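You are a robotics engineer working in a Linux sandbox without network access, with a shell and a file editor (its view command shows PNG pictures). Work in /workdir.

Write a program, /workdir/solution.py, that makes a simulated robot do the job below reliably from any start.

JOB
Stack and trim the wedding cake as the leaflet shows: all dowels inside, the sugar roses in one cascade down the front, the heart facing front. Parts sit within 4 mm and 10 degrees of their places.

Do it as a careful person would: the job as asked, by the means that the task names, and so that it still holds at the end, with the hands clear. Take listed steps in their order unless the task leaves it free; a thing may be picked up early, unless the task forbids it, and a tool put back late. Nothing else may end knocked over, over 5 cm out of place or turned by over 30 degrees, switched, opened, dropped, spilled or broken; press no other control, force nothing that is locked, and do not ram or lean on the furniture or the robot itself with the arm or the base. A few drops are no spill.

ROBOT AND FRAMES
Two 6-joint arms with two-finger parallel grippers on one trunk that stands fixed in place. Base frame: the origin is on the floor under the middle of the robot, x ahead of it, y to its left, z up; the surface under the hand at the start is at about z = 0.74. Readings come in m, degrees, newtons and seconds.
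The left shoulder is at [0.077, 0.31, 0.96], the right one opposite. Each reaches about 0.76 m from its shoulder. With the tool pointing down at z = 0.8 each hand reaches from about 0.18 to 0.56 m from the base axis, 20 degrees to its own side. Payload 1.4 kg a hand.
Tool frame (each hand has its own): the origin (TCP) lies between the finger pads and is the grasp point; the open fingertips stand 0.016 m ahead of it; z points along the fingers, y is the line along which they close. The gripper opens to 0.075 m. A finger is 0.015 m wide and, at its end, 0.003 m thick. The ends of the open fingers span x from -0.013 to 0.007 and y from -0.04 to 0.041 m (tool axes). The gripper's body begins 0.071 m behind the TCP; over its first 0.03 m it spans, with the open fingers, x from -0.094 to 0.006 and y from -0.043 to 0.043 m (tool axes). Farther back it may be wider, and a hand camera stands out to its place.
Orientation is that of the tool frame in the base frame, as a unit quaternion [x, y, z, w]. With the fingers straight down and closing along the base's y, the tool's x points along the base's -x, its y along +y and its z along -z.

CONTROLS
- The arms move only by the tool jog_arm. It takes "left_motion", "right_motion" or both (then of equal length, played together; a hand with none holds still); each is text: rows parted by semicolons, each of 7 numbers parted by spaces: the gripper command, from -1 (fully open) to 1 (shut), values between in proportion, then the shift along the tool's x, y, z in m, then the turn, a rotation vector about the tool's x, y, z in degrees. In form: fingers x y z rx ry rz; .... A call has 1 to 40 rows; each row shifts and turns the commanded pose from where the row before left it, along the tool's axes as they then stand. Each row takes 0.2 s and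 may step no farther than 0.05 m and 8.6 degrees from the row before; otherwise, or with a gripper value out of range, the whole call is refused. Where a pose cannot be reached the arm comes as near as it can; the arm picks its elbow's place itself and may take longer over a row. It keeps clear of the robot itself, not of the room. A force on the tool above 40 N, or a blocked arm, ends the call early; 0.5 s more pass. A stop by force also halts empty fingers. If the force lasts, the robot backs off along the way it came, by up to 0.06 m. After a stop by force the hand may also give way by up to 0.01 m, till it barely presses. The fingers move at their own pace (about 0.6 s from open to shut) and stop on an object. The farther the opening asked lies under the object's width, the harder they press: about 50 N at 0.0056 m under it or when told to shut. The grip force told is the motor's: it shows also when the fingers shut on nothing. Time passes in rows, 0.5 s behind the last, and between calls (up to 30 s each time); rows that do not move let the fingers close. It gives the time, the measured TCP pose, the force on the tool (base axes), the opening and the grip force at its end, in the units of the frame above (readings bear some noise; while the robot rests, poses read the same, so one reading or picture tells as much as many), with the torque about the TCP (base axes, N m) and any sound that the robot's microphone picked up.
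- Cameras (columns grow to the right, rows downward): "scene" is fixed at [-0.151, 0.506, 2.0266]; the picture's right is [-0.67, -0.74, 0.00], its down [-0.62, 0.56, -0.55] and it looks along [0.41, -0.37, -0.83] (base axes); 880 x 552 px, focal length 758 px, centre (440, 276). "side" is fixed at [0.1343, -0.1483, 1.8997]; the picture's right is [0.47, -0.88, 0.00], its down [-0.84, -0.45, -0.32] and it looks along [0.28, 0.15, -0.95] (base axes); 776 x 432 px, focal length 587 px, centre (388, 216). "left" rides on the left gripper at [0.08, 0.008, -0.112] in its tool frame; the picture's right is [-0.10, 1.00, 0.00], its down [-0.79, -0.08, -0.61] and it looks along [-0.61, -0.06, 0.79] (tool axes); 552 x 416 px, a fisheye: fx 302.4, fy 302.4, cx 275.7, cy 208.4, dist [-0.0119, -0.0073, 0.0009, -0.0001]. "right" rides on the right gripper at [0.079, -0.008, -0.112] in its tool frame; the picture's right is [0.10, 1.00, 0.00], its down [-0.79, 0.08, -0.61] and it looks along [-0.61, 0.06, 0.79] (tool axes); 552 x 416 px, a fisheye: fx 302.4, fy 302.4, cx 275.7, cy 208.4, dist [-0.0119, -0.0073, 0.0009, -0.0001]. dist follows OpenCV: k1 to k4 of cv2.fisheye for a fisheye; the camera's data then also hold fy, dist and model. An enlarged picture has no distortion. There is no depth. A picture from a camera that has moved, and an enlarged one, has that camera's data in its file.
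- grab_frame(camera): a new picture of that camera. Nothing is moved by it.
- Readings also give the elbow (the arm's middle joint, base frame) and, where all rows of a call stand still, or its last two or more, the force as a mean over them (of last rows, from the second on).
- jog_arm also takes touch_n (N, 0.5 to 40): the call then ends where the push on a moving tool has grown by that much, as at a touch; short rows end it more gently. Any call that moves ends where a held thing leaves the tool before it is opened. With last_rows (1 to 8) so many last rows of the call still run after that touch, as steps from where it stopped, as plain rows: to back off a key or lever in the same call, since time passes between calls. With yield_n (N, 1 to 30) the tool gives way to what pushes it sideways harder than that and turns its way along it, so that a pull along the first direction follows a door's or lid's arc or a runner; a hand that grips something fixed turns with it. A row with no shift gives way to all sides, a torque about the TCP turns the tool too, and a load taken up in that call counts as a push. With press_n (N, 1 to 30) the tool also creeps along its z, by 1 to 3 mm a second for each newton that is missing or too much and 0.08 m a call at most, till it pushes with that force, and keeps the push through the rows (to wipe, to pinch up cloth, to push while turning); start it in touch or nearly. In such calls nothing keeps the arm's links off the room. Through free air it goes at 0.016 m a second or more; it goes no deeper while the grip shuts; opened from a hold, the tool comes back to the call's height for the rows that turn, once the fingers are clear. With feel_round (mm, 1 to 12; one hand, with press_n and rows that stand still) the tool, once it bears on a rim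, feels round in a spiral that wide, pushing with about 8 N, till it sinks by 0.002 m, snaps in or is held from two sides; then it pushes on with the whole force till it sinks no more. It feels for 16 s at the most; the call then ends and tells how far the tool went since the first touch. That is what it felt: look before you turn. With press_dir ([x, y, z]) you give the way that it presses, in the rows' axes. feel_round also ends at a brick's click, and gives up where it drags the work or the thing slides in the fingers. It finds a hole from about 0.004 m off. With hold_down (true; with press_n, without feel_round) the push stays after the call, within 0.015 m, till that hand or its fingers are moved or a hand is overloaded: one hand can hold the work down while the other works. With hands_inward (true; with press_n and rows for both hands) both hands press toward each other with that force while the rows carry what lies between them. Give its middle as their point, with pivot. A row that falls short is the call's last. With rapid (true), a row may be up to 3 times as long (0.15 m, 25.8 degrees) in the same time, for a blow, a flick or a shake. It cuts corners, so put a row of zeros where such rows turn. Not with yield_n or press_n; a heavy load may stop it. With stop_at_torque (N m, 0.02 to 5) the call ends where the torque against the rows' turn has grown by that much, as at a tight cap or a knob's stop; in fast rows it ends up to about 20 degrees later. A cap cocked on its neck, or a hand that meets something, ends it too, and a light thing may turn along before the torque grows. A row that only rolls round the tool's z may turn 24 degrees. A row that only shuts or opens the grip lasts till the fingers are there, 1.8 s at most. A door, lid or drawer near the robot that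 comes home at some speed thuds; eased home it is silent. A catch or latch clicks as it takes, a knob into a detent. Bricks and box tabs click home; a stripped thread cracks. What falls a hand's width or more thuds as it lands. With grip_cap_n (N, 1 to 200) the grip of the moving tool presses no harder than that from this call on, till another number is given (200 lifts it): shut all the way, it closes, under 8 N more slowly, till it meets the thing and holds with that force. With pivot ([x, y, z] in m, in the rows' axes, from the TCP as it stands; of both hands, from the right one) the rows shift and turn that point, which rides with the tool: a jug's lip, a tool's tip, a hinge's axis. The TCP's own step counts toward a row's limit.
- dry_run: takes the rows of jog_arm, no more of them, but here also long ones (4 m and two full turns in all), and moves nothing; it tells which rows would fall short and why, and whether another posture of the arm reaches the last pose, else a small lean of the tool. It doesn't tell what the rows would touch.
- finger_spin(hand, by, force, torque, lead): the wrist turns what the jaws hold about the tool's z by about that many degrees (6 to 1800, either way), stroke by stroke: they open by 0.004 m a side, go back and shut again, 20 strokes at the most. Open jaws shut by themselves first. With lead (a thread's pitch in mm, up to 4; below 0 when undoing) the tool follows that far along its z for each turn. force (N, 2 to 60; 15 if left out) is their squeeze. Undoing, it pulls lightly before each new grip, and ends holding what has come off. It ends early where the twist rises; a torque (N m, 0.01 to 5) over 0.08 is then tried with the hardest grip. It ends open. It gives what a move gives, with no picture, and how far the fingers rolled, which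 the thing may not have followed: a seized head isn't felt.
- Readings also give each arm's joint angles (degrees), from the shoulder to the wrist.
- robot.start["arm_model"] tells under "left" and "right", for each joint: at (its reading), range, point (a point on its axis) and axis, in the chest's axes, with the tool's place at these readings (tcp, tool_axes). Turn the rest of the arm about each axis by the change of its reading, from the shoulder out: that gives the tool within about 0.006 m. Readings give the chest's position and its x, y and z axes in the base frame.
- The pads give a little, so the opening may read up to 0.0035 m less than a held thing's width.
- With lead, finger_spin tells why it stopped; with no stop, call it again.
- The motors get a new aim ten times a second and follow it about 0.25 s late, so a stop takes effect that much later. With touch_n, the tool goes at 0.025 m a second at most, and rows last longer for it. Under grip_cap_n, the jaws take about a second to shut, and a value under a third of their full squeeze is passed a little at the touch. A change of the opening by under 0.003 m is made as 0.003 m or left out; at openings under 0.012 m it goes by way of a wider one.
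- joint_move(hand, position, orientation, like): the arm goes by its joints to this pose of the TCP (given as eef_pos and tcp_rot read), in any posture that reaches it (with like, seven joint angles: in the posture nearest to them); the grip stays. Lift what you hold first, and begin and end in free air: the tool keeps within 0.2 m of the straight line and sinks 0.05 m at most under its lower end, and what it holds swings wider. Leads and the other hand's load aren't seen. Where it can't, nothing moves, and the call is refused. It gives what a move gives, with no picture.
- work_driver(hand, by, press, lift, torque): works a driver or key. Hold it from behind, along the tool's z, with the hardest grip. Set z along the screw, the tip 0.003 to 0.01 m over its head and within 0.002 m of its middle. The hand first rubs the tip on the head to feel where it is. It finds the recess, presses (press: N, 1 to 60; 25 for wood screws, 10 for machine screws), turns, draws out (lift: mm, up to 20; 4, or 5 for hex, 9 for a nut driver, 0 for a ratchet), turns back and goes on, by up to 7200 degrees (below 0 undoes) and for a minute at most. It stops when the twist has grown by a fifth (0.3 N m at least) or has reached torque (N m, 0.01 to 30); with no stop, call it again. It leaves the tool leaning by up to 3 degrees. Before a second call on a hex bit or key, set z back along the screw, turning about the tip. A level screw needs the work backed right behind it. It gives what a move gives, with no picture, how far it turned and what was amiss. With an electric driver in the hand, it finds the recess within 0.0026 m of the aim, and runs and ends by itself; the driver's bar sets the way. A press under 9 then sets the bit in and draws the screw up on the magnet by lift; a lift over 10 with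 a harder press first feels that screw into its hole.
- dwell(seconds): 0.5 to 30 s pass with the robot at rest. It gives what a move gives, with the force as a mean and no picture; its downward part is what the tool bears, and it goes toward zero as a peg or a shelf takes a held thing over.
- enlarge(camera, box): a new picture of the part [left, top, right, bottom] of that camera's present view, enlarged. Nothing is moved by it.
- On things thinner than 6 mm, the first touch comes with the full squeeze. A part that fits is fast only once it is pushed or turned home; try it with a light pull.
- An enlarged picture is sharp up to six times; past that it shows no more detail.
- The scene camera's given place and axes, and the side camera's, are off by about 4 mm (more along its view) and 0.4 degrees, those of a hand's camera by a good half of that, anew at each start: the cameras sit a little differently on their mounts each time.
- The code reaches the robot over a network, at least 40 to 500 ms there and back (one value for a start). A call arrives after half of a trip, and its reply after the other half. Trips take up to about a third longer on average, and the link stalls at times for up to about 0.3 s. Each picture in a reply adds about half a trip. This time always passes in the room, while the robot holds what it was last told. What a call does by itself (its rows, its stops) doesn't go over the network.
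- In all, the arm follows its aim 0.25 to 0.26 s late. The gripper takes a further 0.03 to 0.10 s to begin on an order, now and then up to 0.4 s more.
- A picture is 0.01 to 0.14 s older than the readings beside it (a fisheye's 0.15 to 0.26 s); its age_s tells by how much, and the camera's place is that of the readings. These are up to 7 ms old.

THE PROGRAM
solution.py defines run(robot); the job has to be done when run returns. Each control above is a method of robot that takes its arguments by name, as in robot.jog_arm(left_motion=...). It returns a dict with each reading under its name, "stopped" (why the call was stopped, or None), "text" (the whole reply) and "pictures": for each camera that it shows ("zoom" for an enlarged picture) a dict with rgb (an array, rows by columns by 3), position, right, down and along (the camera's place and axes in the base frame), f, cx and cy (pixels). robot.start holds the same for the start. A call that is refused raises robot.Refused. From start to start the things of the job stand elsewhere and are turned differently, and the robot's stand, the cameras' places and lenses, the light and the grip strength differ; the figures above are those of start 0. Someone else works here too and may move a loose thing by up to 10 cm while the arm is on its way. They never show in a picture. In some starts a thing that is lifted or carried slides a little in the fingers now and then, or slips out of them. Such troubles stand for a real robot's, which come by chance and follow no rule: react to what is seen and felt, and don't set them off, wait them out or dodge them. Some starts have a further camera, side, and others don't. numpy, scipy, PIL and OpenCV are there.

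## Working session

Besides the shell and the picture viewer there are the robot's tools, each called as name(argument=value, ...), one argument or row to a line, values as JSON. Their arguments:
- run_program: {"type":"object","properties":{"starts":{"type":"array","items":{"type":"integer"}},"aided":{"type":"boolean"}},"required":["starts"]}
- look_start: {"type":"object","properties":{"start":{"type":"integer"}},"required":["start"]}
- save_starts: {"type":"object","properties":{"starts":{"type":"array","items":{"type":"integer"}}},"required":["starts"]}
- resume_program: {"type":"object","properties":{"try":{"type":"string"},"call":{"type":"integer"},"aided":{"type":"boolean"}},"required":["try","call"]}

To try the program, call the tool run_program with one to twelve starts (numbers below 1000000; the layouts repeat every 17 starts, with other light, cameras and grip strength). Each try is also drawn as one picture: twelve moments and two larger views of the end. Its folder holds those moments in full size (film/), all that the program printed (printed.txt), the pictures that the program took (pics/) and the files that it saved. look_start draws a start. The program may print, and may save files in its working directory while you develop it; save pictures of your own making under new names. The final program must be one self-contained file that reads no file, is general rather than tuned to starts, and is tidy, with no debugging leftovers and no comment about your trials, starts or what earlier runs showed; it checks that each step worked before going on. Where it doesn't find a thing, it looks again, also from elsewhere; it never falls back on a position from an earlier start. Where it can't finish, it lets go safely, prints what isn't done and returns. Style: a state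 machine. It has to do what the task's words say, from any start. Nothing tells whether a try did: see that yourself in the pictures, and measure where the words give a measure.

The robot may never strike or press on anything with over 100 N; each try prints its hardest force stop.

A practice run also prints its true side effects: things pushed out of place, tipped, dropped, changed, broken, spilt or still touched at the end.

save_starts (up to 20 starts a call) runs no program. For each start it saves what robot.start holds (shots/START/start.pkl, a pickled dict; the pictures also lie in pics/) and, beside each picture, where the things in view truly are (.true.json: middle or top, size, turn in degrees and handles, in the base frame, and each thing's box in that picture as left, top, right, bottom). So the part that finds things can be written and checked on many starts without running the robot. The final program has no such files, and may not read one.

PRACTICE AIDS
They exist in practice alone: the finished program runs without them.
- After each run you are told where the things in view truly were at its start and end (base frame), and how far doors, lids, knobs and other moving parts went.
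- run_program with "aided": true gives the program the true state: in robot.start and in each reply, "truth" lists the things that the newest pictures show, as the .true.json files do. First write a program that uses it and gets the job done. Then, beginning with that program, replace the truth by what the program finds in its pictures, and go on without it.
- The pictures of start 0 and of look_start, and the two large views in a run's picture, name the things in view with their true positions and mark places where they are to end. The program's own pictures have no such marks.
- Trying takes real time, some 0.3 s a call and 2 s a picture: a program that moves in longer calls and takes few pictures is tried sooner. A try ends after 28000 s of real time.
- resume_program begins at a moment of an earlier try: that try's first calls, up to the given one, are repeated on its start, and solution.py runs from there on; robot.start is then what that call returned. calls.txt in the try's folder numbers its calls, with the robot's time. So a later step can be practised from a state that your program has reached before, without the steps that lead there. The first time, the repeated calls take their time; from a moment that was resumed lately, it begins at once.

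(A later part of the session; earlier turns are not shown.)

```bash
cd /workdir && cat src/a_geom.py src/b_view.py src/c_model.py src/d_things.py
```

```text
import copy
import itertools
from collections import namedtuple

import cv2
import numpy as np
from numpy.linalg import inv as inverse
from scipy.spatial import ConvexHull
from scipy.spatial.transform import Rotation

# ----------------------------------------------------------------------------------------------
# Geometry (metres and degrees; a pose is a 4 x 4 matrix)
# ----------------------------------------------------------------------------------------------
MM = 0.001
UP = np.array([0.0, 0.0, 1.0])


def pose(position=(0, 0, 0), axes=None):
    matrix = np.eye(4)
    matrix[:3, 3] = position
    if axes is not None:
        matrix[:3, :3] = axes
    return matrix


def turned(vector):
    """The rotation matrix of a rotation vector in degrees."""
    return cv2.Rodrigues(np.radians(np.asarray(vector, float)))[0]


def turn_of(axes):
    """The rotation vector in degrees of a rotation matrix."""
    return np.degrees(Rotation.from_matrix(axes).as_rotvec())


def upright(position, yaw=0.0):
    return pose(position, turned(UP * yaw))


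def raised(matrix, height):
    return pose(height * UP) @ matrix


def nudged(matrix, change):
    """Shifted by the first three numbers, and turned about its own origin by the next three (base axes)."""
    return pose(matrix[:3, 3] + change[:3], turned(change[3:6]) @ matrix[:3, :3])


def stretched(scales):
    """Scales along the two diagonals between x and y."""
    diagonals = upright((0, 0, 0), 45)
    return diagonals @ np.diag([*scales, 1, 1]) @ diagonals.T


def carry(matrix, points):
    return np.asarray(points, float) @ matrix[:3, :3].T + matrix[:3, 3]


def yaw_of(matrix):
    return np.degrees(np.arctan2(matrix[1, 0] - matrix[0, 1], matrix[0, 0] + matrix[1, 1]))


def tilt_of(matrix):
    return np.degrees(np.arccos(np.clip(matrix[2, 2], -1, 1)))


def wrap(angle, period=360):
    return (angle + period / 2) % period - period / 2


def polar(radius, angle, z=0.0):
    angle = np.radians(angle)
    return np.stack(np.broadcast_arrays(radius * np.cos(angle), radius * np.sin(angle), z), -1)


def length(vector):
    return np.linalg.norm(vector, axis=-1)


def unit(vector):
    return vector / np.maximum(length(vector), 1e-12)[..., None]

# ----------------------------------------------------------------------------------------------
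# Pictures
# ----------------------------------------------------------------------------------------------
def ramp(value, low, high):
    return np.clip((value - low) / (high - low), 0, 1)


class View:
    """A picture together with the camera that took it."""

    def __init__(self, picture):
        self.colours = cv2.GaussianBlur(np.asarray(picture["rgb"], np.float32), (0, 0), 0.8)
        self.size = np.array(self.colours.shape[1::-1])
        self.eye = np.array(picture["position"], float)
        u, _, v = np.linalg.svd(np.array([picture["right"], picture["down"], picture["along"]], float))
        self.axes = u @ v
        self.f = picture["f"]
        self.centre = np.array([picture["cx"], picture["cy"]]) - 0.5
        self.fisheye = picture["dist"] if picture.get("model") == "fisheye" else None
        self.hidden = np.zeros(self.colours.shape[:2], np.uint8)

    def move(self, matrix):
        self.eye, self.axes = carry(matrix, self.eye), self.axes @ matrix[:3, :3].T

    def project(self, points):
        """Pixels of points given in the base frame."""
        local = (points - self.eye) @ self.axes.T
        if self.fisheye is None:
            return self.centre + self.f * local[..., :2] / np.maximum(local[..., 2:], 1e-3)
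        aside = np.maximum(length(local[..., :2]), 1e-9)
        angle = np.arctan2(aside, local[..., 2])
        bent = angle * np.polyval([*self.fisheye[::-1], 1], np.minimum(angle, 1.4) ** 2)
        return self.centre + self.f * local[..., :2] * (bent / aside)[..., None]

    def behind(self, models, margin=0.002):
        """This view with the parts masked that the models cover."""
        masked = copy.copy(self)
        masked.hidden = self.hidden.copy()
        for solid in (solid for model in models for solid in model.solids):
            depth = (solid.middle - self.eye) @ self.axes[2]
            if depth > 0.02:
                rim = along_loop(solid.outline(self.eye), 0.004)[0]
                corners = [np.clip(self.project(rim), -8000, 8000).round().astype(np.int32)]
                cv2.fillPoly(masked.hidden, corners, 1)
                cv2.polylines(masked.hidden, corners, True, 1, int(2 * margin * self.f / depth) + 1)
        return masked

    def shows(self, pixels):
        inside = np.all((pixels > 2) & (pixels < self.size - 3), -1)
        if self.fisheye is not None:
            inside &= length(pixels - self.centre) < 1.03 * self.f
        return inside & (self.sample(self.hidden, pixels)[..., 0] == 0)

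    @staticmethod
    def sample(image, pixels):
        grid = pixels.astype(np.float32).reshape(pixels.shape[0], -1, 2)
        values = cv2.remap(image, grid, None, cv2.INTER_LINEAR, borderMode=cv2.BORDER_REPLICATE)
        return values.reshape(*pixels.shape[:-1], -1)

    def tones(self, pixels):
        """Brightness, redness and yellowness at the pixels, on a log scale."""
        red, green, blue = np.moveaxis(np.log(self.sample(self.colours, pixels) + 20), -1, 0)
        return (red + green + blue) / 3, red - green, (red + green) / 2 - blue

    def likeness(self, colour, points):
        """How well the picture has the named colour at the points, from 0 to 1."""
        bright, red, yellow = self.tones(self.project(points))
        if colour == "cream":
            return ramp(bright, 4.55, 4.8) * ramp(yellow, 0.0, 0.12) * ramp(red + yellow / 2, 0.46, 0.34)
        if colour == "wood":
            return ramp(red + yellow, 0.08, 0.35) * ramp(bright, 5.45, 5.2)
        if colour == "gold":
            return ramp(yellow, 0.0, 0.2) * ramp(bright, 5.45, 5.2)
        if colour == "pink":
            return ramp(red + yellow, 0.0, 0.3)
        return ramp(red + yellow, 0.0, -0.15)


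# ----------------------------------------------------------------------------------------------
# Shapes: convex solids, and lines drawn on them
# ----------------------------------------------------------------------------------------------
class Solid:
    """The convex hull of some points. Its outline counts as an edge with the given weight."""

    def __init__(self, points, weight=1.0, planes=None):
        self.points, self.weight = np.asarray(points, float).reshape(-1, 3), weight
        self.planes = np.unique(ConvexHull(self.points).equations.round(6), axis=0) if planes is None else planes
        self.middle = (self.points.min(0) + self.points.max(0)) / 2
        self.radius = length(self.points - self.middle).max()

    def moved(self, matrix, weight):
        return Solid(carry(matrix, self.points), self.weight * weight, self.planes @ inverse(matrix))

    def entry(self, eye, rays):
        """How far along each unit ray the solid begins; infinite where the ray misses it."""
        distance = np.full(len(rays), np.inf)
        offset = self.middle - eye
        near = offset @ offset - (rays @ offset) ** 2 < self.radius ** 2
        if near.any():
            rate = rays[near] @ self.planes[:, :3].T
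            rate[rate == 0] = 1e-12
            cross = -(self.planes[:, :3] @ eye + self.planes[:, 3]) / rate
            enters = np.where(rate < 0, cross, -np.inf).max(1)
            leaves = np.where(rate > 0, cross, np.inf).min(1)
            distance[near] = np.where((enters < leaves) & (enters > 0), enters, np.inf)
        return distance

    def outline(self, eye):
        """The corners of the silhouette as it is seen from the eye."""
        along = unit(self.middle - eye)
        across = unit(np.cross(along, [0.31, 0.53, 0.79]))
        local = (self.points - eye) @ np.array([across, np.cross(along, across), along]).T
        flat = 1000 * local[:, :2] / np.maximum(local[:, 2:], 1e-4)
        return self.points[cv2.convexHull(flat.astype(np.float32), returnPoints=False)[:, 0]]


def lathe(profile, at=(0, 0, 0), sides=24):
    """The points of a round body; the profile lists (radius, height) in millimetres."""
    angles = np.arange(sides) * 360 / sides
    grown = MM / np.cos(np.pi / sides) ** 0.7
    return np.concatenate([polar(radius * grown, angles, z * MM) for radius, z in profile]) + at


def boxed(profile):
    """The points of a body with corners; the profile lists (depth, width, height) in millimetres."""
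    return MM * np.array([[sx * depth / 2, sy * width / 2, z] for depth, width, z in profile
                          for sx, sy in ((-1, -1), (-1, 1), (1, 1), (1, -1))])


def along_loop(corners, spacing, least=12):
    """Evenly spaced points on a closed line, and the line's direction at them."""
    closed = np.vstack([corners, corners[:1]])
    way = np.concatenate([[0], np.cumsum(length(np.diff(closed, axis=0)))])
    count = max(least, int(way[-1] / spacing))
    steps = (np.arange(count) + 0.5) * way[-1] / count
    piece = np.searchsorted(way, steps) - 1
    direction = unit(closed[piece + 1] - closed[piece])
    return closed[piece] + direction * (steps - way[piece])[:, None], direction


class Model:
    """Solids, and closed lines drawn on them (the rims of holes, the edges of faces)."""

    def __init__(self, solids=(), lines=()):
        self.solids, self.lines = list(solids), list(lines)

    def __add__(self, other):
        return Model(self.solids + other.solids, self.lines + other.lines)

    def moved(self, matrix, weight=1.0):
        return Model([solid.moved(matrix, weight) for solid in self.solids],
                     [(carry(matrix, line), own * weight) for line, own in self.lines])

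    def bulk(self):
        """The radius of a ball around its first solid that holds it all."""
        return max(length(solid.points - self.solids[0].middle).max() for solid in self.solids)

    def clearance(self, points, far=0.1):
        """The distance of each point from the solids, rather too small than too great, and at most far."""
        distance = np.full(points.shape[:-1], far)
        for solid in self.solids:
            around = length(points - solid.middle) - solid.radius
            near = around < distance
            if near.any():
                faces = (points[near] @ solid.planes[:, :3].T + solid.planes[:, 3]).max(1)
                distance[near] = np.minimum(distance[near], np.maximum(faces, around[near]))
        return distance

    def edges(self, eye, spacing):
        """Points on the edges that the eye sees, the edges' direction there, and their weights."""
        loops = [(solid.outline(eye), solid.weight, index) for index, solid in enumerate(self.solids) if solid.weight]
        loops += [(line, weight, -1) for line, weight in self.lines if weight]
        pieces = [along_loop(line, spacing) for line, _, _ in loops]
        points, directions = (np.concatenate(column) for column in zip(*pieces))
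        weights, owners = np.repeat([loop[1:] for loop in loops], [len(piece[0]) for piece in pieces], axis=0).T
        rays, distance = unit(points - eye), length(points - eye)
        seen = np.ones(len(points), bool)
        for index, solid in enumerate(self.solids):
            seen &= (owners == index) | (solid.entry(eye, rays) > distance - 0.0006)
        return points[seen], directions[seen], weights[seen]


# ----------------------------------------------------------------------------------------------
# The things of the job (sizes in millimetres)
# ----------------------------------------------------------------------------------------------
TABLE = 0.74
PEG_DIAGONAL = 0.0168
SPRINGS_BACK = 0.175    # the share of its width that a gripped tier regains
TRUNK = Model([Solid(boxed([(318, 892, 740), (318, 892, 847)]))]
              + [Solid(lathe([(58, 847), (58, 1000)], (0.06, side, 0), 12)) for side in (-0.3, 0.3)])

# How a part is held: the TCP's height over its origin and distance short of its axis; the headings (from its
# own yaw) and the lean of the hand that suit it; the opening to approach with; the opening and force of the grip.
Hold = namedtuple("Hold", "height short headings lean opening width force")
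ANY_HEADING = np.arange(-180, 180, 10)


class Thing:
    """A shape and its believed place: an offset from its carrier (a thing or a hand), or from the base frame."""

    def __init__(self, name, model, rise=0.0, colour=None, footprint=None, period=360, holes=()):
        self.name, self.model, self.plain = name, model, model
        self.rise = rise * MM          # height of its origin above its foot
        self.colour = colour
        self.footprint = footprint     # lower and upper rim of its main body
        self.period = period           # the turn after which it looks the same
        self.holes = list(holes)       # middle and diameter of each
        self.sure = 0.68               # the share of its edges that a picture must confirm
        self.hold, self.weight = None, 0.0
        self.scales = np.ones(2)       # a soft thing is narrower along a diagonal at which it is, or was, gripped
        self.carrier, self.offset, self.parts = None, None, []
        self.fixed = False             # it stands fast, with its front toward the robot
        self.done = False

    @property
    def pose(self):
        return self.offset if self.carrier is None else self.carrier.pose @ self.offset

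    @property
    def place(self):
        return self.pose[:3, 3]

    def put(self, offset, carrier=None):
        if self.carrier is not None:
            self.carrier.parts.remove(self)
        if carrier is not None:
            carrier.parts.append(self)
        self.carrier, self.offset = carrier, offset
        return self

    def reshape(self, scales):
        if self.weight:
            self.scales, self.model = scales, self.plain.moved(stretched(scales))

    @property
    def base(self):
        """The thing on the table that carries it."""
        return self.carrier.base if isinstance(self.carrier, Thing) else self

    @property
    def foot(self):
        return carry(self.pose, -self.rise * UP)

    @property
    def height(self):
        return max(solid.points[:, 2].max() for solid in self.model.solids) + self.rise

    @property
    def radius(self):
        return length(self.model.solids[0].points[:, :2]).max()

    def whole(self, weight=1.0):
        """Its model together with everything that it carries, whose edges get the given weight."""
        return sum((part.whole().moved(part.offset, weight) for part in self.parts), self.model)

    def placed(self):
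        return self.whole().moved(self.pose)


def rims(holes, weight):
    return [(lathe([(diameter / 2, 0)], hole), weight) for hole, diameter in holes]


def make_tier(name, radius, height, peg, dowel_holes=(), rose_holes=()):
    """The origin is the middle of the top face; at yaw 0 the tier stands as the leaflet shows it."""
    rounded = [(radius - 2.8 + 2.8 * np.cos(a), 2.8 * np.sin(a) - 2.8) for a in np.radians([0, 45, 90])]
    solids = [Solid(lathe([(radius, 10 - height), *rounded], sides=48)),
              Solid(lathe([(radius + 0.3, -height), (radius + 0.3, 10 - height)], sides=48), 0.3),
              Solid(boxed([(12, 12, 0), (12, 12, peg - 3), (8, 8, peg)]))]
    creases = [(boxed([(12, 12, 0), (12, 12, peg - 3)])[[corner, corner + 4]], 0.4) for corner in range(4)]
    footprint = lathe([(radius, 15 - height)]), lathe([(radius, 0)])
    holes = [(hole, 13) for hole in dowel_holes] + [(hole, 6.5) for hole in rose_holes]
    tier = Thing(name, Model(solids, creases + rims(holes, 2)), height, "cream", footprint, 360 if holes else 90, holes)
    tier.peg, tier.dowel_holes, tier.rose_holes = peg * MM, list(dowel_holes), list(rose_holes)
    tier.weight = 1.65e-5 * radius ** 2 * height
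    tier.hold = Hold(20 * MM, 0, (-135, -45, 45, 135), 30, 0.034, 0.014, 5)
    return tier


def make_large_tier():
    tier = make_tier("large tier", 100, 80, 30, polar(46 * MM, [-45, 45, -135, 135]), polar(88 * MM, [124, 154, 184]))
    tier.model += Model([Solid(lathe([(118, -80), (118, -81)], sides=48), 0.5), Solid(lathe([(90, -81), (90, -110)]), 0)])
    tier.rise, tier.sure, tier.fixed, tier.weight = 110 * MM, 0.56, True, 0.0
    return tier


def make_dowel(name, size):
    """The origin is the lower tip."""
    dowel = Thing(name, Model([Solid(lathe([(4.5, 0), (6, 2.1), (6, size - 2.1), (4.5, size)]))]), period=10)
    dowel.stem = size * MM
    dowel.hold = Hold((size - 8) * MM, 0, ANY_HEADING, 35, 0.032, 0.011, 25)
    return dowel


def make_rose():
    """The origin is the tip of the stem."""
    rose = Thing("rose", Model([Solid(lathe([(1.75, 0), (2.75, 1.5), (2.75, 30)], sides=16)),
                                Solid(lathe([(11, 28), (13.5, 37), (7, 42)]), 0.3)]), period=10)
    rose.stem, rose.pinkness, rose.sure = 26 * MM, 0.0, 0.6
    rose.hold = Hold(45 * MM, 6 * MM, ANY_HEADING, 40, 0.044, 0.029, 10)
    return rose


def make_holder(name, depth, width, diameter, sunk, slots):
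    """A wooden block whose origin is the middle of its top face; slots lists (x, y, part)."""
    body = boxed([(depth, width, -28), (depth, width, 0)])
    holes = [MM * np.array([x, y, 0.0]) for x, y, _ in slots]
    lines = [(body[4:], 0.5)] + rims([(hole, diameter) for hole in holes], 0.7)
    holder = Thing(name, Model([Solid(body)], lines), 28, "wood", (body[:4], body[4:]))
    for hole, (_, _, part) in zip(holes, slots):
        part.put(pose(hole - sunk * MM * UP), holder)
    return holder


def make_heart():
    """The origin is the middle of its foot; at yaw 0 it faces front."""
    foot = boxed([(22, 22, 0), (22, 22, 30)])
    bead = lathe([(2.6 * np.cos(a), 2.6 * np.sin(a)) for a in np.radians([-70, -35, 0, 35, 70])], sides=8)
    bends = MM * np.array([(0, 0, 31.6), (0, 24.3, 55), (0, 27.6, 66), (0, 21.8, 74.4), (0, 13, 77.8), (0, 4, 73.9), (0, 0, 66.3)])
    wire = [Solid(np.vstack([bead + a * [1, side, 1], bead + b * [1, side, 1]]), 0.4)
            for side in (-1, 1) for a, b in zip(bends, bends[1:])]
    heart = Thing("heart", Model([Solid(foot), *wire], [(foot[4:], 0.5)]), 0, "gold", (foot[:4] + 0.004 * UP, foot[4:] - 0.004 * UP), 180)
    heart.sure = 0.53
    heart.hold = Hold(29 * MM, 4 * MM, (-90, 90), 40, 0.044, 0.021, 15)
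    return heart


def make_leaflet():
    """The origin is the middle of its lower front edge."""
    sheet = MM * np.array([(x + thick, y, z) for x, z in ((0, 0), (152, 261)) for y in (-212.5, 212.5) for thick in (0, 2)])
    return Thing("leaflet", Model([Solid(sheet), Solid(np.vstack([sheet * [1, 0.97, 0.97] + [0.003, 0, 0], sheet * [1.2, 0.97, 0]]), 0)]))


class Slot:
    """A place for a part of some kind: its seat on the host that takes it, and how far it slides to get there."""

    def __init__(self, kind, host, plain_seat, depth=0.0, let_go=0.0, is_hole=False):
        self.kind, self.host, self.plain_seat, self.depth, self.is_hole = kind, host, plain_seat, depth, is_hole
        self.let_go = let_go    # the height over the seat at which the fingers open

    def __str__(self):
        return f"{self.kind} on the {self.host.name}"

    @property
    def seat(self):
        if self.host is None:
            return self.plain_seat
        return pose(carry(stretched(self.host.scales), self.plain_seat[:3, 3]))

    @property
    def pose(self):
        return self.seat if self.host is None else self.host.pose @ self.seat

    @property
    def mouth(self):
        """Where the part's foot begins to go in: the top of the hole or the tip of the peg."""
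        return self.pose[:3, 3] + self.depth * UP if self.is_hole else self.host.place + self.depth * UP


def hole_for(kind, part, tier, hole, guided):
    return Slot(kind, tier, pose(hole - part.stem * UP), part.stem, part.stem - guided, True)


def peg_for(part, tier):
    """The grip narrows a soft tier's socket, so that it takes only the peg's tip till the fingers ease."""
    return Slot(part.name, tier, pose(part.rise * UP), tier.peg, tier.peg - 0.004 if part.weight else 0.001)


class World:
    """Everything that is on the table."""

    def __init__(self):
        self.large = make_large_tier()
        self.medium = make_tier("medium tier", 70, 62, 30, polar(29 * MM, [0, -120, 120]), polar(58 * MM, [186, 230]))
        self.small = make_tier("small tier", 42.5, 56, 24)
        self.long_dowels = [make_dowel("long dowel", 76) for _ in range(4)]
        self.short_dowels = [make_dowel("short dowel", 58) for _ in range(3)]
        self.roses = [make_rose() for _ in range(5)]
        self.rack = make_holder("dowel rack", 90, 200, 13.6, 20,
                                [(25, y, dowel) for y, dowel in zip((-75, -25, 25, 75), self.long_dowels)]
                                + [(-25, y, dowel) for y, dowel in zip((-50, 0, 50), self.short_dowels)])
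        self.block = make_holder("flower block", 95, 170, 7.6, 16,
                                 [(*at, rose) for at, rose in zip(((27, -60), (27, 0), (27, 60), (-27, -30), (-27, 30)), self.roses)])
        self.heart, self.leaflet = make_heart(), make_leaflet()
        self.things = [self.large, self.leaflet, self.medium, self.small, self.rack, self.block, self.heart,
                       *self.long_dowels, *self.short_dowels, *self.roses]
        self.setbacks, self.dice = 0, np.random.default_rng(0)

    def whim(self, shape):
        """Costs by chance, so that a step that has failed is not tried in just the same way again."""
        return self.dice.uniform(0, min(1.2 * self.setbacks, 4), shape)

    def leaflet_steps(self):
        """The slots in the order in which the leaflet fills them."""
        large, medium = self.large, self.medium
        roses = [(tier, hole) for tier in (large, medium) for hole in tier.rose_holes]
        return [*(hole_for("long dowel", self.long_dowels[0], large, hole, 0.03) for hole in large.dowel_holes),
                peg_for(medium, large),
                *(hole_for("short dowel", self.short_dowels[0], medium, hole, 0.026) for hole in medium.dowel_holes),
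                peg_for(self.small, medium),
                *(hole_for(colour + " rose", self.roses[0], tier, hole, 0.018)
                  for colour, (tier, hole) in zip(("blue", "pink", "blue", "pink", "blue"), roses)),
                peg_for(self.heart, self.small)]

    def spare(self, kind):
        """The parts of a kind that have yet to be set; one that is already somewhere on the cake comes first."""
        parts = [thing for thing in self.things if thing.name == kind and not thing.done]
        return [part for part in parts if part.base is self.large] or parts

    def unknown(self):
        """The things that have to be found."""
        return [thing for thing in self.things if thing.offset is None and thing is not self.leaflet]

    def cake_around(self, host):
        """The cake with the marks of one tier alone, since each has some play on its peg."""
        def shape(thing):
            return sum(map(shape, thing.parts), thing.model.moved(thing.pose, float(thing.colour == "cream")))
        return Model(shape(self.large).solids, host.model.moved(host.pose).lines)

    def standing(self, but=None):
        """The things that are known to stand on the table itself."""
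        return [thing for thing in self.things if thing.carrier is None and thing.offset is not None and thing is not but]

    def obstacles(self, but=None):
        def shape(thing):
            parts = (shape(part) for part in thing.parts if part is not but)
            return sum(parts, thing.model.moved(thing.pose))
        return sum((shape(thing) for thing in self.standing(but)), TRUNK)
```

```bash
cd /workdir && cat src/e_fit.py src/f_find.py src/g_arm.py
```

```text
# ----------------------------------------------------------------------------------------------
# Fitting a model to the edges in a picture
# ----------------------------------------------------------------------------------------------
MOST_TRIES = 36


def nearest_edges(view, points, directions, reach):
    """For each point: its pixel, the edge's normal, the way to the best edge across it, and that edge's strength."""
    pixels = view.project(points)
    tangent = unit(view.project(points + 1e-4 * directions) - pixels)
    normal = tangent[:, ::-1] * [1, -1]
    steps = np.arange(-reach - 2, reach + 3)
    line = pixels[:, None] + steps[:, None] * normal[:, None]
    profile = sum(view.sample(view.colours, line + side * tangent[:, None]) for side in (-1.5, 0, 1.5)) / 3
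    change = length(profile[:, 2:] - profile[:, :-2])
    before, here, after = change[:, :-2], change[:, 1:-1], change[:, 2:]
    strength = here / (profile[:, 2:-2].mean(-1) + 60)
    score = np.minimum(strength, 0.15 + 0.2 * strength) * np.exp(-(steps[2:-2] / reach) ** 2)
    score *= (here >= after) & (here > before)
    best = np.arange(len(points)), score.argmax(1)
    bend = np.minimum(before[best] - 2 * here[best] + after[best], -1e-9)
    offset = steps[2:-2][best[1]] + np.clip(0.5 * (before[best] - after[best]) / bend, -0.5, 0.5)
    usable = (score[best] > 0) & view.shows(pixels) & view.shows(pixels + offset[:, None] * normal)
    return pixels, normal, offset, usable * ramp(strength[best], 0.02, 0.08)


def edge_table(view, model, placed, slopes, window, scale):
    """A row for each point on the model's visible edges: the way in pixels to the picture's edge, that edge's
    strength, the point's weight, the window, and how far each of the slopes of the pose moves the point that way."""
    local, directions, weights = model.edges(carry(inverse(placed), view.eye), 5 / scale)
    shown = np.flatnonzero(view.shows(view.project(carry(placed, local)))) if len(local) else []
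    if len(shown) < 10:
        return np.zeros((0, 4 + len(slopes)))
    points = carry(placed, local[shown])
    pixels, normal, offset, strength = nearest_edges(view, points, directions[shown] @ placed[:3, :3].T, window)
    slide = np.stack([((view.project(points + 1e-5 * axis) - pixels) * normal).sum(1) for axis in np.eye(3)], 1) / 1e-5
    rates = np.stack([(carry(slope, local[shown]) * slide).sum(1) for slope in slopes], 1)
    return np.c_[offset, strength, weights[shown], np.full(len(shown), window), rates]


def adjust(sights, place, spread, reach):
    """Finds the values with which the edges of some models lie on those of the pictures.

    sights: pairs of a view and a model. place(values): the pose of each of the models.
    spread: how far each value may be from zero.
    reach: how far from the models' edges the pictures are searched at first, in metres (for all, or for each).
    Returns the values, and for each sight the share of the visible edges that the picture confirms.
    """
    spread, values = np.array(spread, float), np.zeros(len(spread))
    scales = np.array([view.f / length(view.eye - carry(placed, model.solids[0].middle))
                       for (view, model), placed in zip(sights, place(values))])
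    widest = np.clip(reach * scales, 3, 60)
    for windows in [*np.geomspace(widest, 3, 1 + int(2.5 * np.log(widest.max() / 3))).round().astype(int), [3] * len(sights)]:
        poses = np.array(place(values))
        slopes = np.stack([(place(values + 1e-3 * step) - poses) / 1e-3 for step in np.diag(spread)], 1)
        tables = [edge_table(*sight, *details) for sight, *details in zip(sights, poses, slopes, windows, scales)]
        table, step = np.vstack(tables), np.zeros(len(spread))
        (offset, strength, weights, window), rates = table[:, :4].T, table[:, 4:]
        for width in np.geomspace(window, np.maximum(0.7, window / 5), 6):
            trust = 0.25 * weights * strength / (width + (offset - rates @ step) ** 2 / width) ** 2
            step = np.linalg.solve(rates.T @ (rates * trust[:, None]) + np.eye(len(step)), rates.T @ (trust * offset) - values / spread)
        values = values + step * spread
    confirmed = [(table[:, 1] > 0.15) & (abs(table[:, 0] - table[:, 4:] @ step) < max(1.0, 0.0003 * scale))
                 for table, scale in zip(tables, scales)]
    return values, np.array([table[:, 2] @ good / (table[:, 2].sum() + 3) for table, good in zip(tables, confirmed)])


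def fit(view, model, guess, spread, reach):
    """Moves one model from a guess, which may be off by the spread (three shifts, three turns), onto one picture."""
    values, qualities = adjust([(view, model)], lambda values: [nudged(guess, values)], spread, reach)
    return nudged(guess, values), qualities[0]


def likely_shifts(view, model, guess, limits, step):
    """Shifts within the limits that bring the model's edges near the picture's, with their scores, the best first."""
    local, directions, weights = model.edges(carry(inverse(guess), view.eye), max(0.002, model.bulk() / 25))
    points, directions = carry(guess, local), directions @ guess[:3, :3].T
    shown = np.flatnonzero(view.shows(view.project(points))) if len(points) else []
    if len(shown) < 10:
        return []
    shown = shown[::1 + len(shown) // 120]
    points, directions, weights = points[shown], directions[shown], weights[shown]
    across = 0.7 * step * unit(np.cross(directions, points - view.eye))
    aside = view.project(points + across) - view.project(points)
    shifts = np.array(list(itertools.product(*(step * np.arange(-count, count + 1) for count in (np.array(limits) / step).round()))))
    pixels = view.project(points + shifts[:, None])
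    left, right = view.sample(view.colours, pixels + aside), view.sample(view.colours, pixels - aside)
    strength = ramp(length(left - right) / ((left + right).mean(-1) / 2 + 60), 0.03, 0.2) * view.shows(pixels)
    scores, found = strength @ weights / weights.sum(), []
    sight = unit(points.mean(0) - view.eye)
    while len(found) < MOST_TRIES and scores.max() > 0:
        best = scores.argmax()
        found.append((scores[best], shifts[best]))
        scores[length(np.cross(shifts - shifts[best], sight)) < 1.6 * step] = 0
    return found


def seek(view, model, guesses, spread, rounds=2):
    """Like fit, but for several guesses that may each be off by twice the spread."""
    limits = 2 * np.array(spread[:3])
    step = min(max(limits.max() / 8, 0.003), model.bulk() / 12)
    limits = np.minimum(limits, 8 * step)
    starts = [(score, pose(shift) @ guess) for guess in guesses for score, shift in likely_shifts(view, model, guess, limits, step)]
    best = guesses[0], 0.0
    for tries, (_, start) in enumerate(sorted(starts, key=lambda start: -start[0])[:MOST_TRIES]):
        best = max(best, fit(view, model, start, spread, 1.4 * step), key=lambda trial: trial[1])
        if best[1] > max(0.85 - 0.015 * tries, 0.72):
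            return best
    if rounds > 1:
        best = max(best, seek(view, model, [best[0]], np.multiply(spread, (0.5, 0.5, 0.5, 1, 1, 1)), rounds - 1), key=lambda trial: trial[1])
    return best

# ----------------------------------------------------------------------------------------------
# Finding a standing thing in a picture
# ----------------------------------------------------------------------------------------------
def likely_poses(view, thing, centre, span, count):
    """Poses on the table at which the thing's footprint is filled with its colour and the ground around it is not."""
    cell = 0.004
    steps = np.arange(-span, span, cell)
    ground = np.stack(np.meshgrid(centre[0] + steps, centre[1] + steps, [TABLE + thing.rise], indexing="ij"), -1)[:, :, 0]
    levels = [ground + rim[0, 2] * UP for rim in thing.footprint]
    shown = np.all([view.shows(view.project(level)) for level in levels], 0).astype(float)
    filled = shown * np.min([view.likeness(thing.colour, level) for level in levels], 0)
    covered = (filled + shown * (1 - np.max([view.likeness("blue", level) for level in levels], 0))) / 2
    rim = thing.footprint[0]
    half = int(length(rim[:, :2]).max() / cell) + 6
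    yaws = np.arange(0, 180, 10) if thing.holes == [] and thing.period == 360 else np.zeros(1)
    scores = []
    for yaw in yaws:
        inner = np.zeros((2 * half + 1,) * 2, np.uint8)
        corners = carry(upright((0, 0, 0), yaw), rim)[:, 1::-1] / cell + half
        cv2.fillPoly(inner, [corners.round().astype(np.int32)], 1)
        outer = cv2.dilate(inner, np.ones((9, 9))) - cv2.dilate(inner, np.ones((3, 3)))
        means = []
        for zone, image in ((inner, filled), (outer, covered)):
            total, area = (cv2.filter2D(layer, -1, zone.astype(float), borderType=cv2.BORDER_CONSTANT) for layer in (image, shown))
            means.append(total / np.maximum(area, 0.6 * zone.sum()))
        scores.append(means[0] - means[1])
    best, poses = np.max(scores, 0), []
    while len(poses) < count and best.max() > 0.25:
        at = np.unravel_index(best.argmax(), best.shape)
        poses.append(upright(ground[at], yaws[np.argmax([score[at] for score in scores])]))
        best[length(ground - ground[at]) < 0.04] = 0
    return poses


def turn_by_holes(view, tier, placed, turns):
    """Which of the turns about its own axis brings a tier's open holes onto spots that are darker than their surroundings."""
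    cover = Model([solid for part in tier.parts for solid in part.whole().moved(part.offset).solids if solid.middle[2] > 0])
    holes = [(hole, diameter) for hole, diameter in tier.holes if cover.clearance(hole[None])[0] > 0.004]
    if not holes:
        return 0.0
    view = view.behind([cover.moved(placed)])
    rings = np.array([[lathe([(share * diameter, 0)], hole, 8) for share in (0.25, 0.8)] for hole, diameter in holes])
    pixels = view.project(np.array([carry(placed @ upright((0, 0, 0), turn) @ stretched(tier.scales), rings) for turn in turns]))
    bright, shown = view.tones(pixels)[0], view.shows(pixels)
    darkness = ramp(np.median(bright[:, :, 1], -1) - bright[:, :, 0].mean(-1), 0.06, 0.4) * shown[:, :, 0].all(-1)
    return turns[np.argmax(darkness.sum(1) - 0.1 * (turns / turns.max()) ** 2)]


def best_turn(view, thing, placed, slack):
    """Tries the turns about its own axis that the thing's outline does not tell apart."""
    if thing.holes:
        turns = [0, turn_by_holes(view, thing, placed, np.arange(-40, 41) if thing.fixed else np.arange(-180, 180))][thing.fixed:]
    else:
        turns = range(0, thing.period, 15 if thing.period < 360 else 360)
    spread = (0.005, 0.005, slack[0], slack[1], slack[1], 8)
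    return max((fit(view, thing.whole(), placed @ upright((0, 0, 0), turn), spread, 0.004) for turn in turns), key=lambda trial: trial[1])


def best_pose(view, thing, guess, slack):
    """The pose near a guess that the picture confirms best, and how well.

    slack: how far the camera may be from where it is thought to be (metres, degrees).
    """
    model, spread = thing.whole(), (0.012, 0.012, slack[0], slack[1], slack[1], 10)
    if thing.colour == "cream":
        return best_turn(view, thing, seek(view, Model(model.solids), [guess], spread)[0], slack)
    turns = (0, 180) if thing.period == 360 else range(0, thing.period, 15)
    return seek(view, model, [guess @ upright((0, 0, 0), turn) for turn in turns], spread)


def find_leaflet(view, leaflet, cake):
    """The leaflet stands behind the cake and faces the robot."""
    trials = [fit(view, leaflet.model, upright([cake[0] + back, cake[1] + aside, TABLE], yaw), (0.03, 0.03, 0.003, 0.3, 0.3, 10), 0.03)
              for back in (0.18, 0.22, 0.26) for aside in (-0.12, -0.06, 0, 0.06, 0.12) for yaw in (-8, 8)]
    return max(trials, key=lambda trial: trial[1])


# ----------------------------------------------------------------------------------------------
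# The arms: kinematics, the shape of the hand, cameras and motion
# ----------------------------------------------------------------------------------------------
SHOULDER_OUT, UPPER_ARM, FOREARM, WRIST = 0.02, 0.26404, 0.25225, 0.0738
WRIST_TO_TCP = np.array([0.044, 0.0, 0.1664])
JOINT_LOW = np.array([-145, -86, 8, -73, -86, -116])
JOINT_HIGH = np.array([145, 116, 159, 100, 86, 116])
JOINT_GIVE = np.array([0.7, 0.7, 0.7, 3.0, 3.0, 3.0])    # degrees per newton metre
SWING_BACKLASH = 0.11
WIDE_OPEN = 0.075


class Trouble(Exception):
    """A step did not work."""


def hand_pose(position, heading, lean):
    """Fingers that point down, leaning forward along the heading, and close along a level line."""
    return upright(position, heading) @ pose(axes=turned([0, 180 - lean, 0]))


def heading_and_lean(tool):
    heading = np.degrees(np.arctan2(-tool[0, 1], tool[1, 1]))
    return heading, np.degrees(np.arctan2(tool[:3, 2] @ polar(1, heading), -tool[2, 2]))


def joints_of(root, tools):
    """Swing, lift, elbow bend, wrist pitch, wrist yaw and roll for one or many tool poses."""
    across, along = tools[..., :3, 0], tools[..., :3, 2]
    wrist = tools[..., :3, 3] - tools[..., :3, :3] @ WRIST_TO_TCP - root
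    swing = np.arctan2(wrist[..., 1], wrist[..., 0])
    out = polar(1, np.degrees(swing))
    yaw = np.arcsin((along * np.cross(UP, out)).sum(-1))
    slope = np.arctan2((along * out).sum(-1), along[..., 2]) % (2 * np.pi)
    level = np.cos(slope)[..., None] * out - np.sin(slope)[..., None] * UP
    roll = np.arctan2((across * np.cross(along, level)).sum(-1), (across * level).sum(-1))
    ahead = length(wrist[..., :2]) - SHOULDER_OUT - WRIST * np.sin(slope)
    above = wrist[..., 2] - WRIST * np.cos(slope)
    bend = np.arccos(np.clip((ahead ** 2 + above ** 2 - UPPER_ARM ** 2 - FOREARM ** 2) / (2 * UPPER_ARM * FOREARM), -1, 1))
    lift = np.arctan2(ahead, above) - np.arctan2(FOREARM * np.sin(bend), UPPER_ARM + FOREARM * np.cos(bend))
    return np.degrees(np.stack([swing, lift, bend, slope - lift - bend, yaw, roll], -1))


def links_of(root, joints):
    """The frames at the elbow, at the wrist's two joints and at the TCP."""
    swing, lift, bend, pitch, yaw, roll = joints
    frames = [upright(root, swing) @ pose([SHOULDER_OUT, 0, 0])]
    for angle, link in ((lift, UPPER_ARM), (bend, FOREARM), (pitch, WRIST)):
        frames.append(frames[-1] @ pose(axes=turned([0, angle, 0])) @ pose(link * UP))
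    return [*frames[1:], frames[-1] @ pose(axes=turned([-yaw, 0, 0]) @ turned(roll * UP)) @ pose(WRIST_TO_TCP)]


def tool_of(root, joints):
    return links_of(root, joints)[-1]


def sag(root, joints, weight):
    """The angles by which a weight in the fingers pulls the joints back."""
    levers = np.array([tool_of(root, joints + step)[2, 3] for step in np.degrees(1e-4) * np.eye(6)]) - tool_of(root, joints)[2, 3]
    return JOINT_GIVE * weight * levers / 1e-4


def between(start, end, shift, turn):
    """Poses from after the start up to the end, no farther apart than the given shift and turn."""
    way, twist = end[:3, 3] - start[:3, 3], turn_of(start[:3, :3].T @ end[:3, :3])
    count = int(max(length(way) / shift, length(twist) / turn)) + 1
    return [pose(start[:3, 3] + share * way, start[:3, :3] @ turned(share * twist)) for share in np.arange(1, count + 1) / count]


def gripper_model(opening):
    """The gripper as its own camera sees it."""
    tip = [(5.3, 0.2, 16), (5.3, 3.2, 16), (-6.7, 0.2, 16), (-6.7, 2, 16)]
    waist = [(6, 0.2, -10), (6, 7, -10), (-32, 1.5, -10), (-32, 5, -10)]
    root = [(6, 22.7, -48), (6, 1, -62), (6, 26.5, -62), (-90, 8, -62), (-90, 9, -62)]
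    fingers = [Solid((MM * np.array(piece) + [0, opening / 2, 0]) * [1, side, 1])
               for side in (-1, 1) for piece in (tip + waist, waist + root)]
    return Model([*fingers, Solid(boxed([(110, 110, -62), (110, 110, -100)]) - [0.044, 0, 0], 0)])


def gripper_balls(opening):
    """Balls (x, y, z, radius) that stand for the fingers, the gripper's body, its camera and the wrist."""
    finger = MM * np.array([(x, y, z, 0) for z, near, far, thick in
                            ((16, 6, -6, 3), (5, 6, -16, 5), (-8, 6, -27, 7), (-22, 6, -40, 12), (-36, 6, -53, 18), (-48, 6, -68, 24), (-58, 6, -93, 27))
                            for x, y in ((near, 0), (near, thick), (far, 0), (far, 2 + thick / 3))])
    body = [(x, y, -80, 18) for x in (-78, -44, -10) for y in (-32, 0, 32)]
    body += [(82, 0, -114, 28), (50, 0, -122, 15), (20, 0, -128, 15), (-44, 0, -120, 42), (-44, 0, -170, 48), (-44, 0, -220, 52)]
    return np.vstack([(finger + [0, opening / 2, 0, 0]) * [1, side, 1, 1] for side in (-1, 1)] + [MM * np.array(body)])


class Camera:
    """A camera that is fixed in the room."""

    pose = np.eye(4)
    slack = (0.004, 0.5)

    def __init__(self, robot, name):
        self.robot, self.name = robot, name
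        self.lens = View(robot.start["pictures"][name])

    def look(self, at=None, radius=None):
        """A new picture, enlarged around a point if one is given."""
        if at is None:
            view = View(self.robot.grab_frame(camera=self.name)["pictures"][self.name])
        else:
            local, size = carry(inverse(self.pose), at), self.lens.size
            half = np.clip(self.lens.f * radius / length(local - self.lens.eye), 40, size.min() / 2 - 1)
            middle = np.clip(self.lens.project(local), half, size - half)
            box = [int(edge) for edge in (*(middle - half), *(middle + half))]
            view = View(self.robot.enlarge(camera=self.name, box=box)["pictures"]["zoom"])
        view.eye, view.axes = self.lens.eye, self.lens.axes
        view.move(self.pose)
        return view


class Arm(Camera):
    """An arm with its gripper and camera.

    The readings are off by some degrees and millimetres. What the camera tells about that is kept
    as a correction, so that `pose` and all goals are true poses in the base frame.
    """

    slack = (0.015, 3.0)

    def __init__(self, robot, name):
        super().__init__(robot, name)
        self.root = np.add(robot.start["chest position"], [*robot.start["arm_model"][name]["point"][0][:2], 0])
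        self.shift, self.twist = np.zeros(3), np.eye(3)
        self.parts, self.grip, self.load = [], -1.0, 0.0
        self.swing = None
        self.lead = np.outer([-1, 1], [0.3, 1.0, 0.6, 0.5, 0.42, 0.3])
        self.take(robot.start)
        self.command = self.motors
        self.lens.move(inverse(self.reading))

    def take(self, reply):
        axes = Rotation.from_quat(reply[self.name + "_tcp_rot"]).as_matrix()
        self.motors = pose(reply[self.name + "_eef_pos"], axes)
        swing = joints_of(self.root, self.motors)[0]
        self.swing = swing if self.swing is None else np.clip(self.swing, swing - SWING_BACKLASH, swing + SWING_BACKLASH)
        self.reading = upright(self.root, self.swing - swing) @ pose(-self.root) @ self.motors
        self.opening, self.squeeze = reply[self.name + "_grip_width"], reply[self.name + "_finger_force"]

    @property
    def pose(self):
        return pose(self.reading[:3, 3] + self.shift, self.reading[:3, :3] @ self.twist)

    def as_read(self, tool):
        return pose(tool[:3, 3] - self.shift, tool[:3, :3] @ self.twist.T)

    def correct(self, matrix):
        true = matrix @ self.pose
        self.shift, self.twist = true[:3, 3] - self.reading[:3, 3], self.reading[:3, :3].T @ true[:3, :3]

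    def calibrate(self):
        """Finds the camera's true place on the hand from the fingers in its picture."""
        view = self.look()
        view.move(inverse(self.pose))
        fingers, quality = fit(view, gripper_model(self.opening), np.eye(4), (0.002,) * 3 + (0.25,) * 3, 0.006)
        if quality > 0.45:
            self.lens.move(inverse(fingers))
        return quality > 0.45

    def gripper(self):
        return gripper_model(self.opening).moved(self.pose)

    def balls(self):
        """The hand and what it holds, in the tool's frame."""
        corners = [point for part in self.parts for solid in part.whole().moved(part.offset).solids
                   for point in solid.points[::1 + len(solid.points) // 24]]
        return np.vstack([gripper_balls(self.opening), *([*corner, 0] for corner in corners)])

    def bulk(self, tool=None):
        """The room that the hand and the forearm take up."""
        tool = self.pose if tool is None else tool
        around, balls = unit(np.array(list(itertools.product((-1, 0, 1), repeat=3)))), gripper_balls(self.opening)
        forearm = [frame[:3, 3] + 0.04 * around for frame in links_of(self.root, joints_of(self.root, tool))[:2]]
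        return Model([Solid(carry(tool, balls[:, None, :3] + balls[:, None, 3:] * around)), Solid(forearm)])

    def rows(self, commands):
        """The text of a motion from the present commanded pose through these."""
        changes = [inverse(before) @ after for before, after in zip([self.command, *commands], commands)]
        rows = [" ".join(f"{value:.6f}" for value in (self.grip, *change[:3, 3], *turn_of(change[:3, :3]))) for change in changes]
        return {self.name + "_motion": "; ".join(rows)}

    def can_go(self, *goals):
        """Asks the robot whether the arm would get through the goals without meeting the trunk or the other arm."""
        return "fall short" not in self.robot.dry_run(**self.rows([self.as_read(goal) for goal in goals]))["text"]

    def jog(self, commands, **options):
        """Sends the commanded poses as rows. Returns why the call was stopped, if it was."""
        steps = [step for before, after in zip([self.command, *commands], commands) for step in between(before, after, 0.048, 8.3)]
        for first in range(0, len(steps), 40):
            reply = self.robot.jog_arm(**self.rows(steps[first:first + 40]), **options)
            self.take(reply)
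            if reply["stopped"] or "commanded pose is now" in reply["text"] or "out of reach" in reply["text"]:
                self.command = self.motors
                return reply["stopped"] or "fell short"
            self.command = steps[first:first + 40][-1]
        return None

    def go(self, *goals, pace=0.03, free=True):
        """Moves in straight lines through the goals, by at most `pace` metres a row.

        Each joint trails its command by an angle that depends on the load and on the way it turns. The
        commands lead by that angle, which is learnt from the moves that end in free air.
        """
        path = [self.reading]
        for goal in goals:
            path += between(path[-1], self.as_read(goal), pace, 200 * pace)
        angles = joints_of(self.root, np.array(path))
        lead, anchor, way, commands = self.trail(), angles[0], np.zeros(6, int), []
        for before, after in zip(angles, angles[1:]):
            turning = abs(after - anchor) > 0.05
            way, anchor = np.where(turning, np.sign(after - anchor), way).astype(int), np.where(turning, after, anchor)
            lead = np.where(turning, self.lead[(way + 1) // 2, range(6)], np.clip(lead, *self.lead))
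            commands += [joints + lead + sag(self.root, joints, self.load) for joints in ([after] if commands else [before, after])]
        commands += commands[-1:] * (4 if pace > 0.012 else 2)    # so that even the next picture shows the arm at rest
        stopped = self.jog([tool_of(self.root, np.clip(joints, JOINT_LOW, JOINT_HIGH)) for joints in commands])
        if free and not stopped:
            self.learn(way, abs(angles[-1] - angles[0]).max() > 4)
        return stopped

    def trail(self):
        now = joints_of(self.root, self.reading)
        return joints_of(self.root, self.command) - now - sag(self.root, now, self.load)

    def learn(self, way, far):
        trail = self.trail()
        for joint in np.flatnonzero(way):
            side = (way[joint] + 1) // 2
            error = trail[joint] - self.lead[side, joint]
            self.lead[side, joint] += 0.7 * error
            self.lead[1 - side, joint] += 0.4 * error * far
            play = np.clip(self.lead[1, joint] - self.lead[0, joint], 0.3, 3.5)
            self.lead[1 - side, joint] = self.lead[side, joint] - way[joint] * play

    def open(self, opening):
        self.grip = float(np.clip(1 - 2 * opening / WIDE_OPEN, -1, 1))
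        self.jog([self.command])

    def close(self, force):
        self.grip = 1.0
        self.jog([self.command], grip_cap_n=force)

    def hold(self, part, offset):
        """Notes that the fingers have taken the part."""
        part.put(offset, self)
        gripped = abs(polar(1, [45, 135]) @ offset[1, :3]) > 0.7
        part.reshape(np.where(gripped, self.opening / PEG_DIAGONAL, part.scales))
        self.load = part.weight

    def release(self, offset, carrier=None):
        """Notes that the part has left the fingers, and where it is now (None: unknown)."""
        part, self.load = self.parts[0], 0.0
        part.reshape(np.where(part.scales < 0.9, np.minimum(part.scales + SPRINGS_BACK, 1), part.scales))
        part.put(offset, carrier)

    def wait(self, seconds):
        self.take(self.robot.dwell(seconds=seconds))
```

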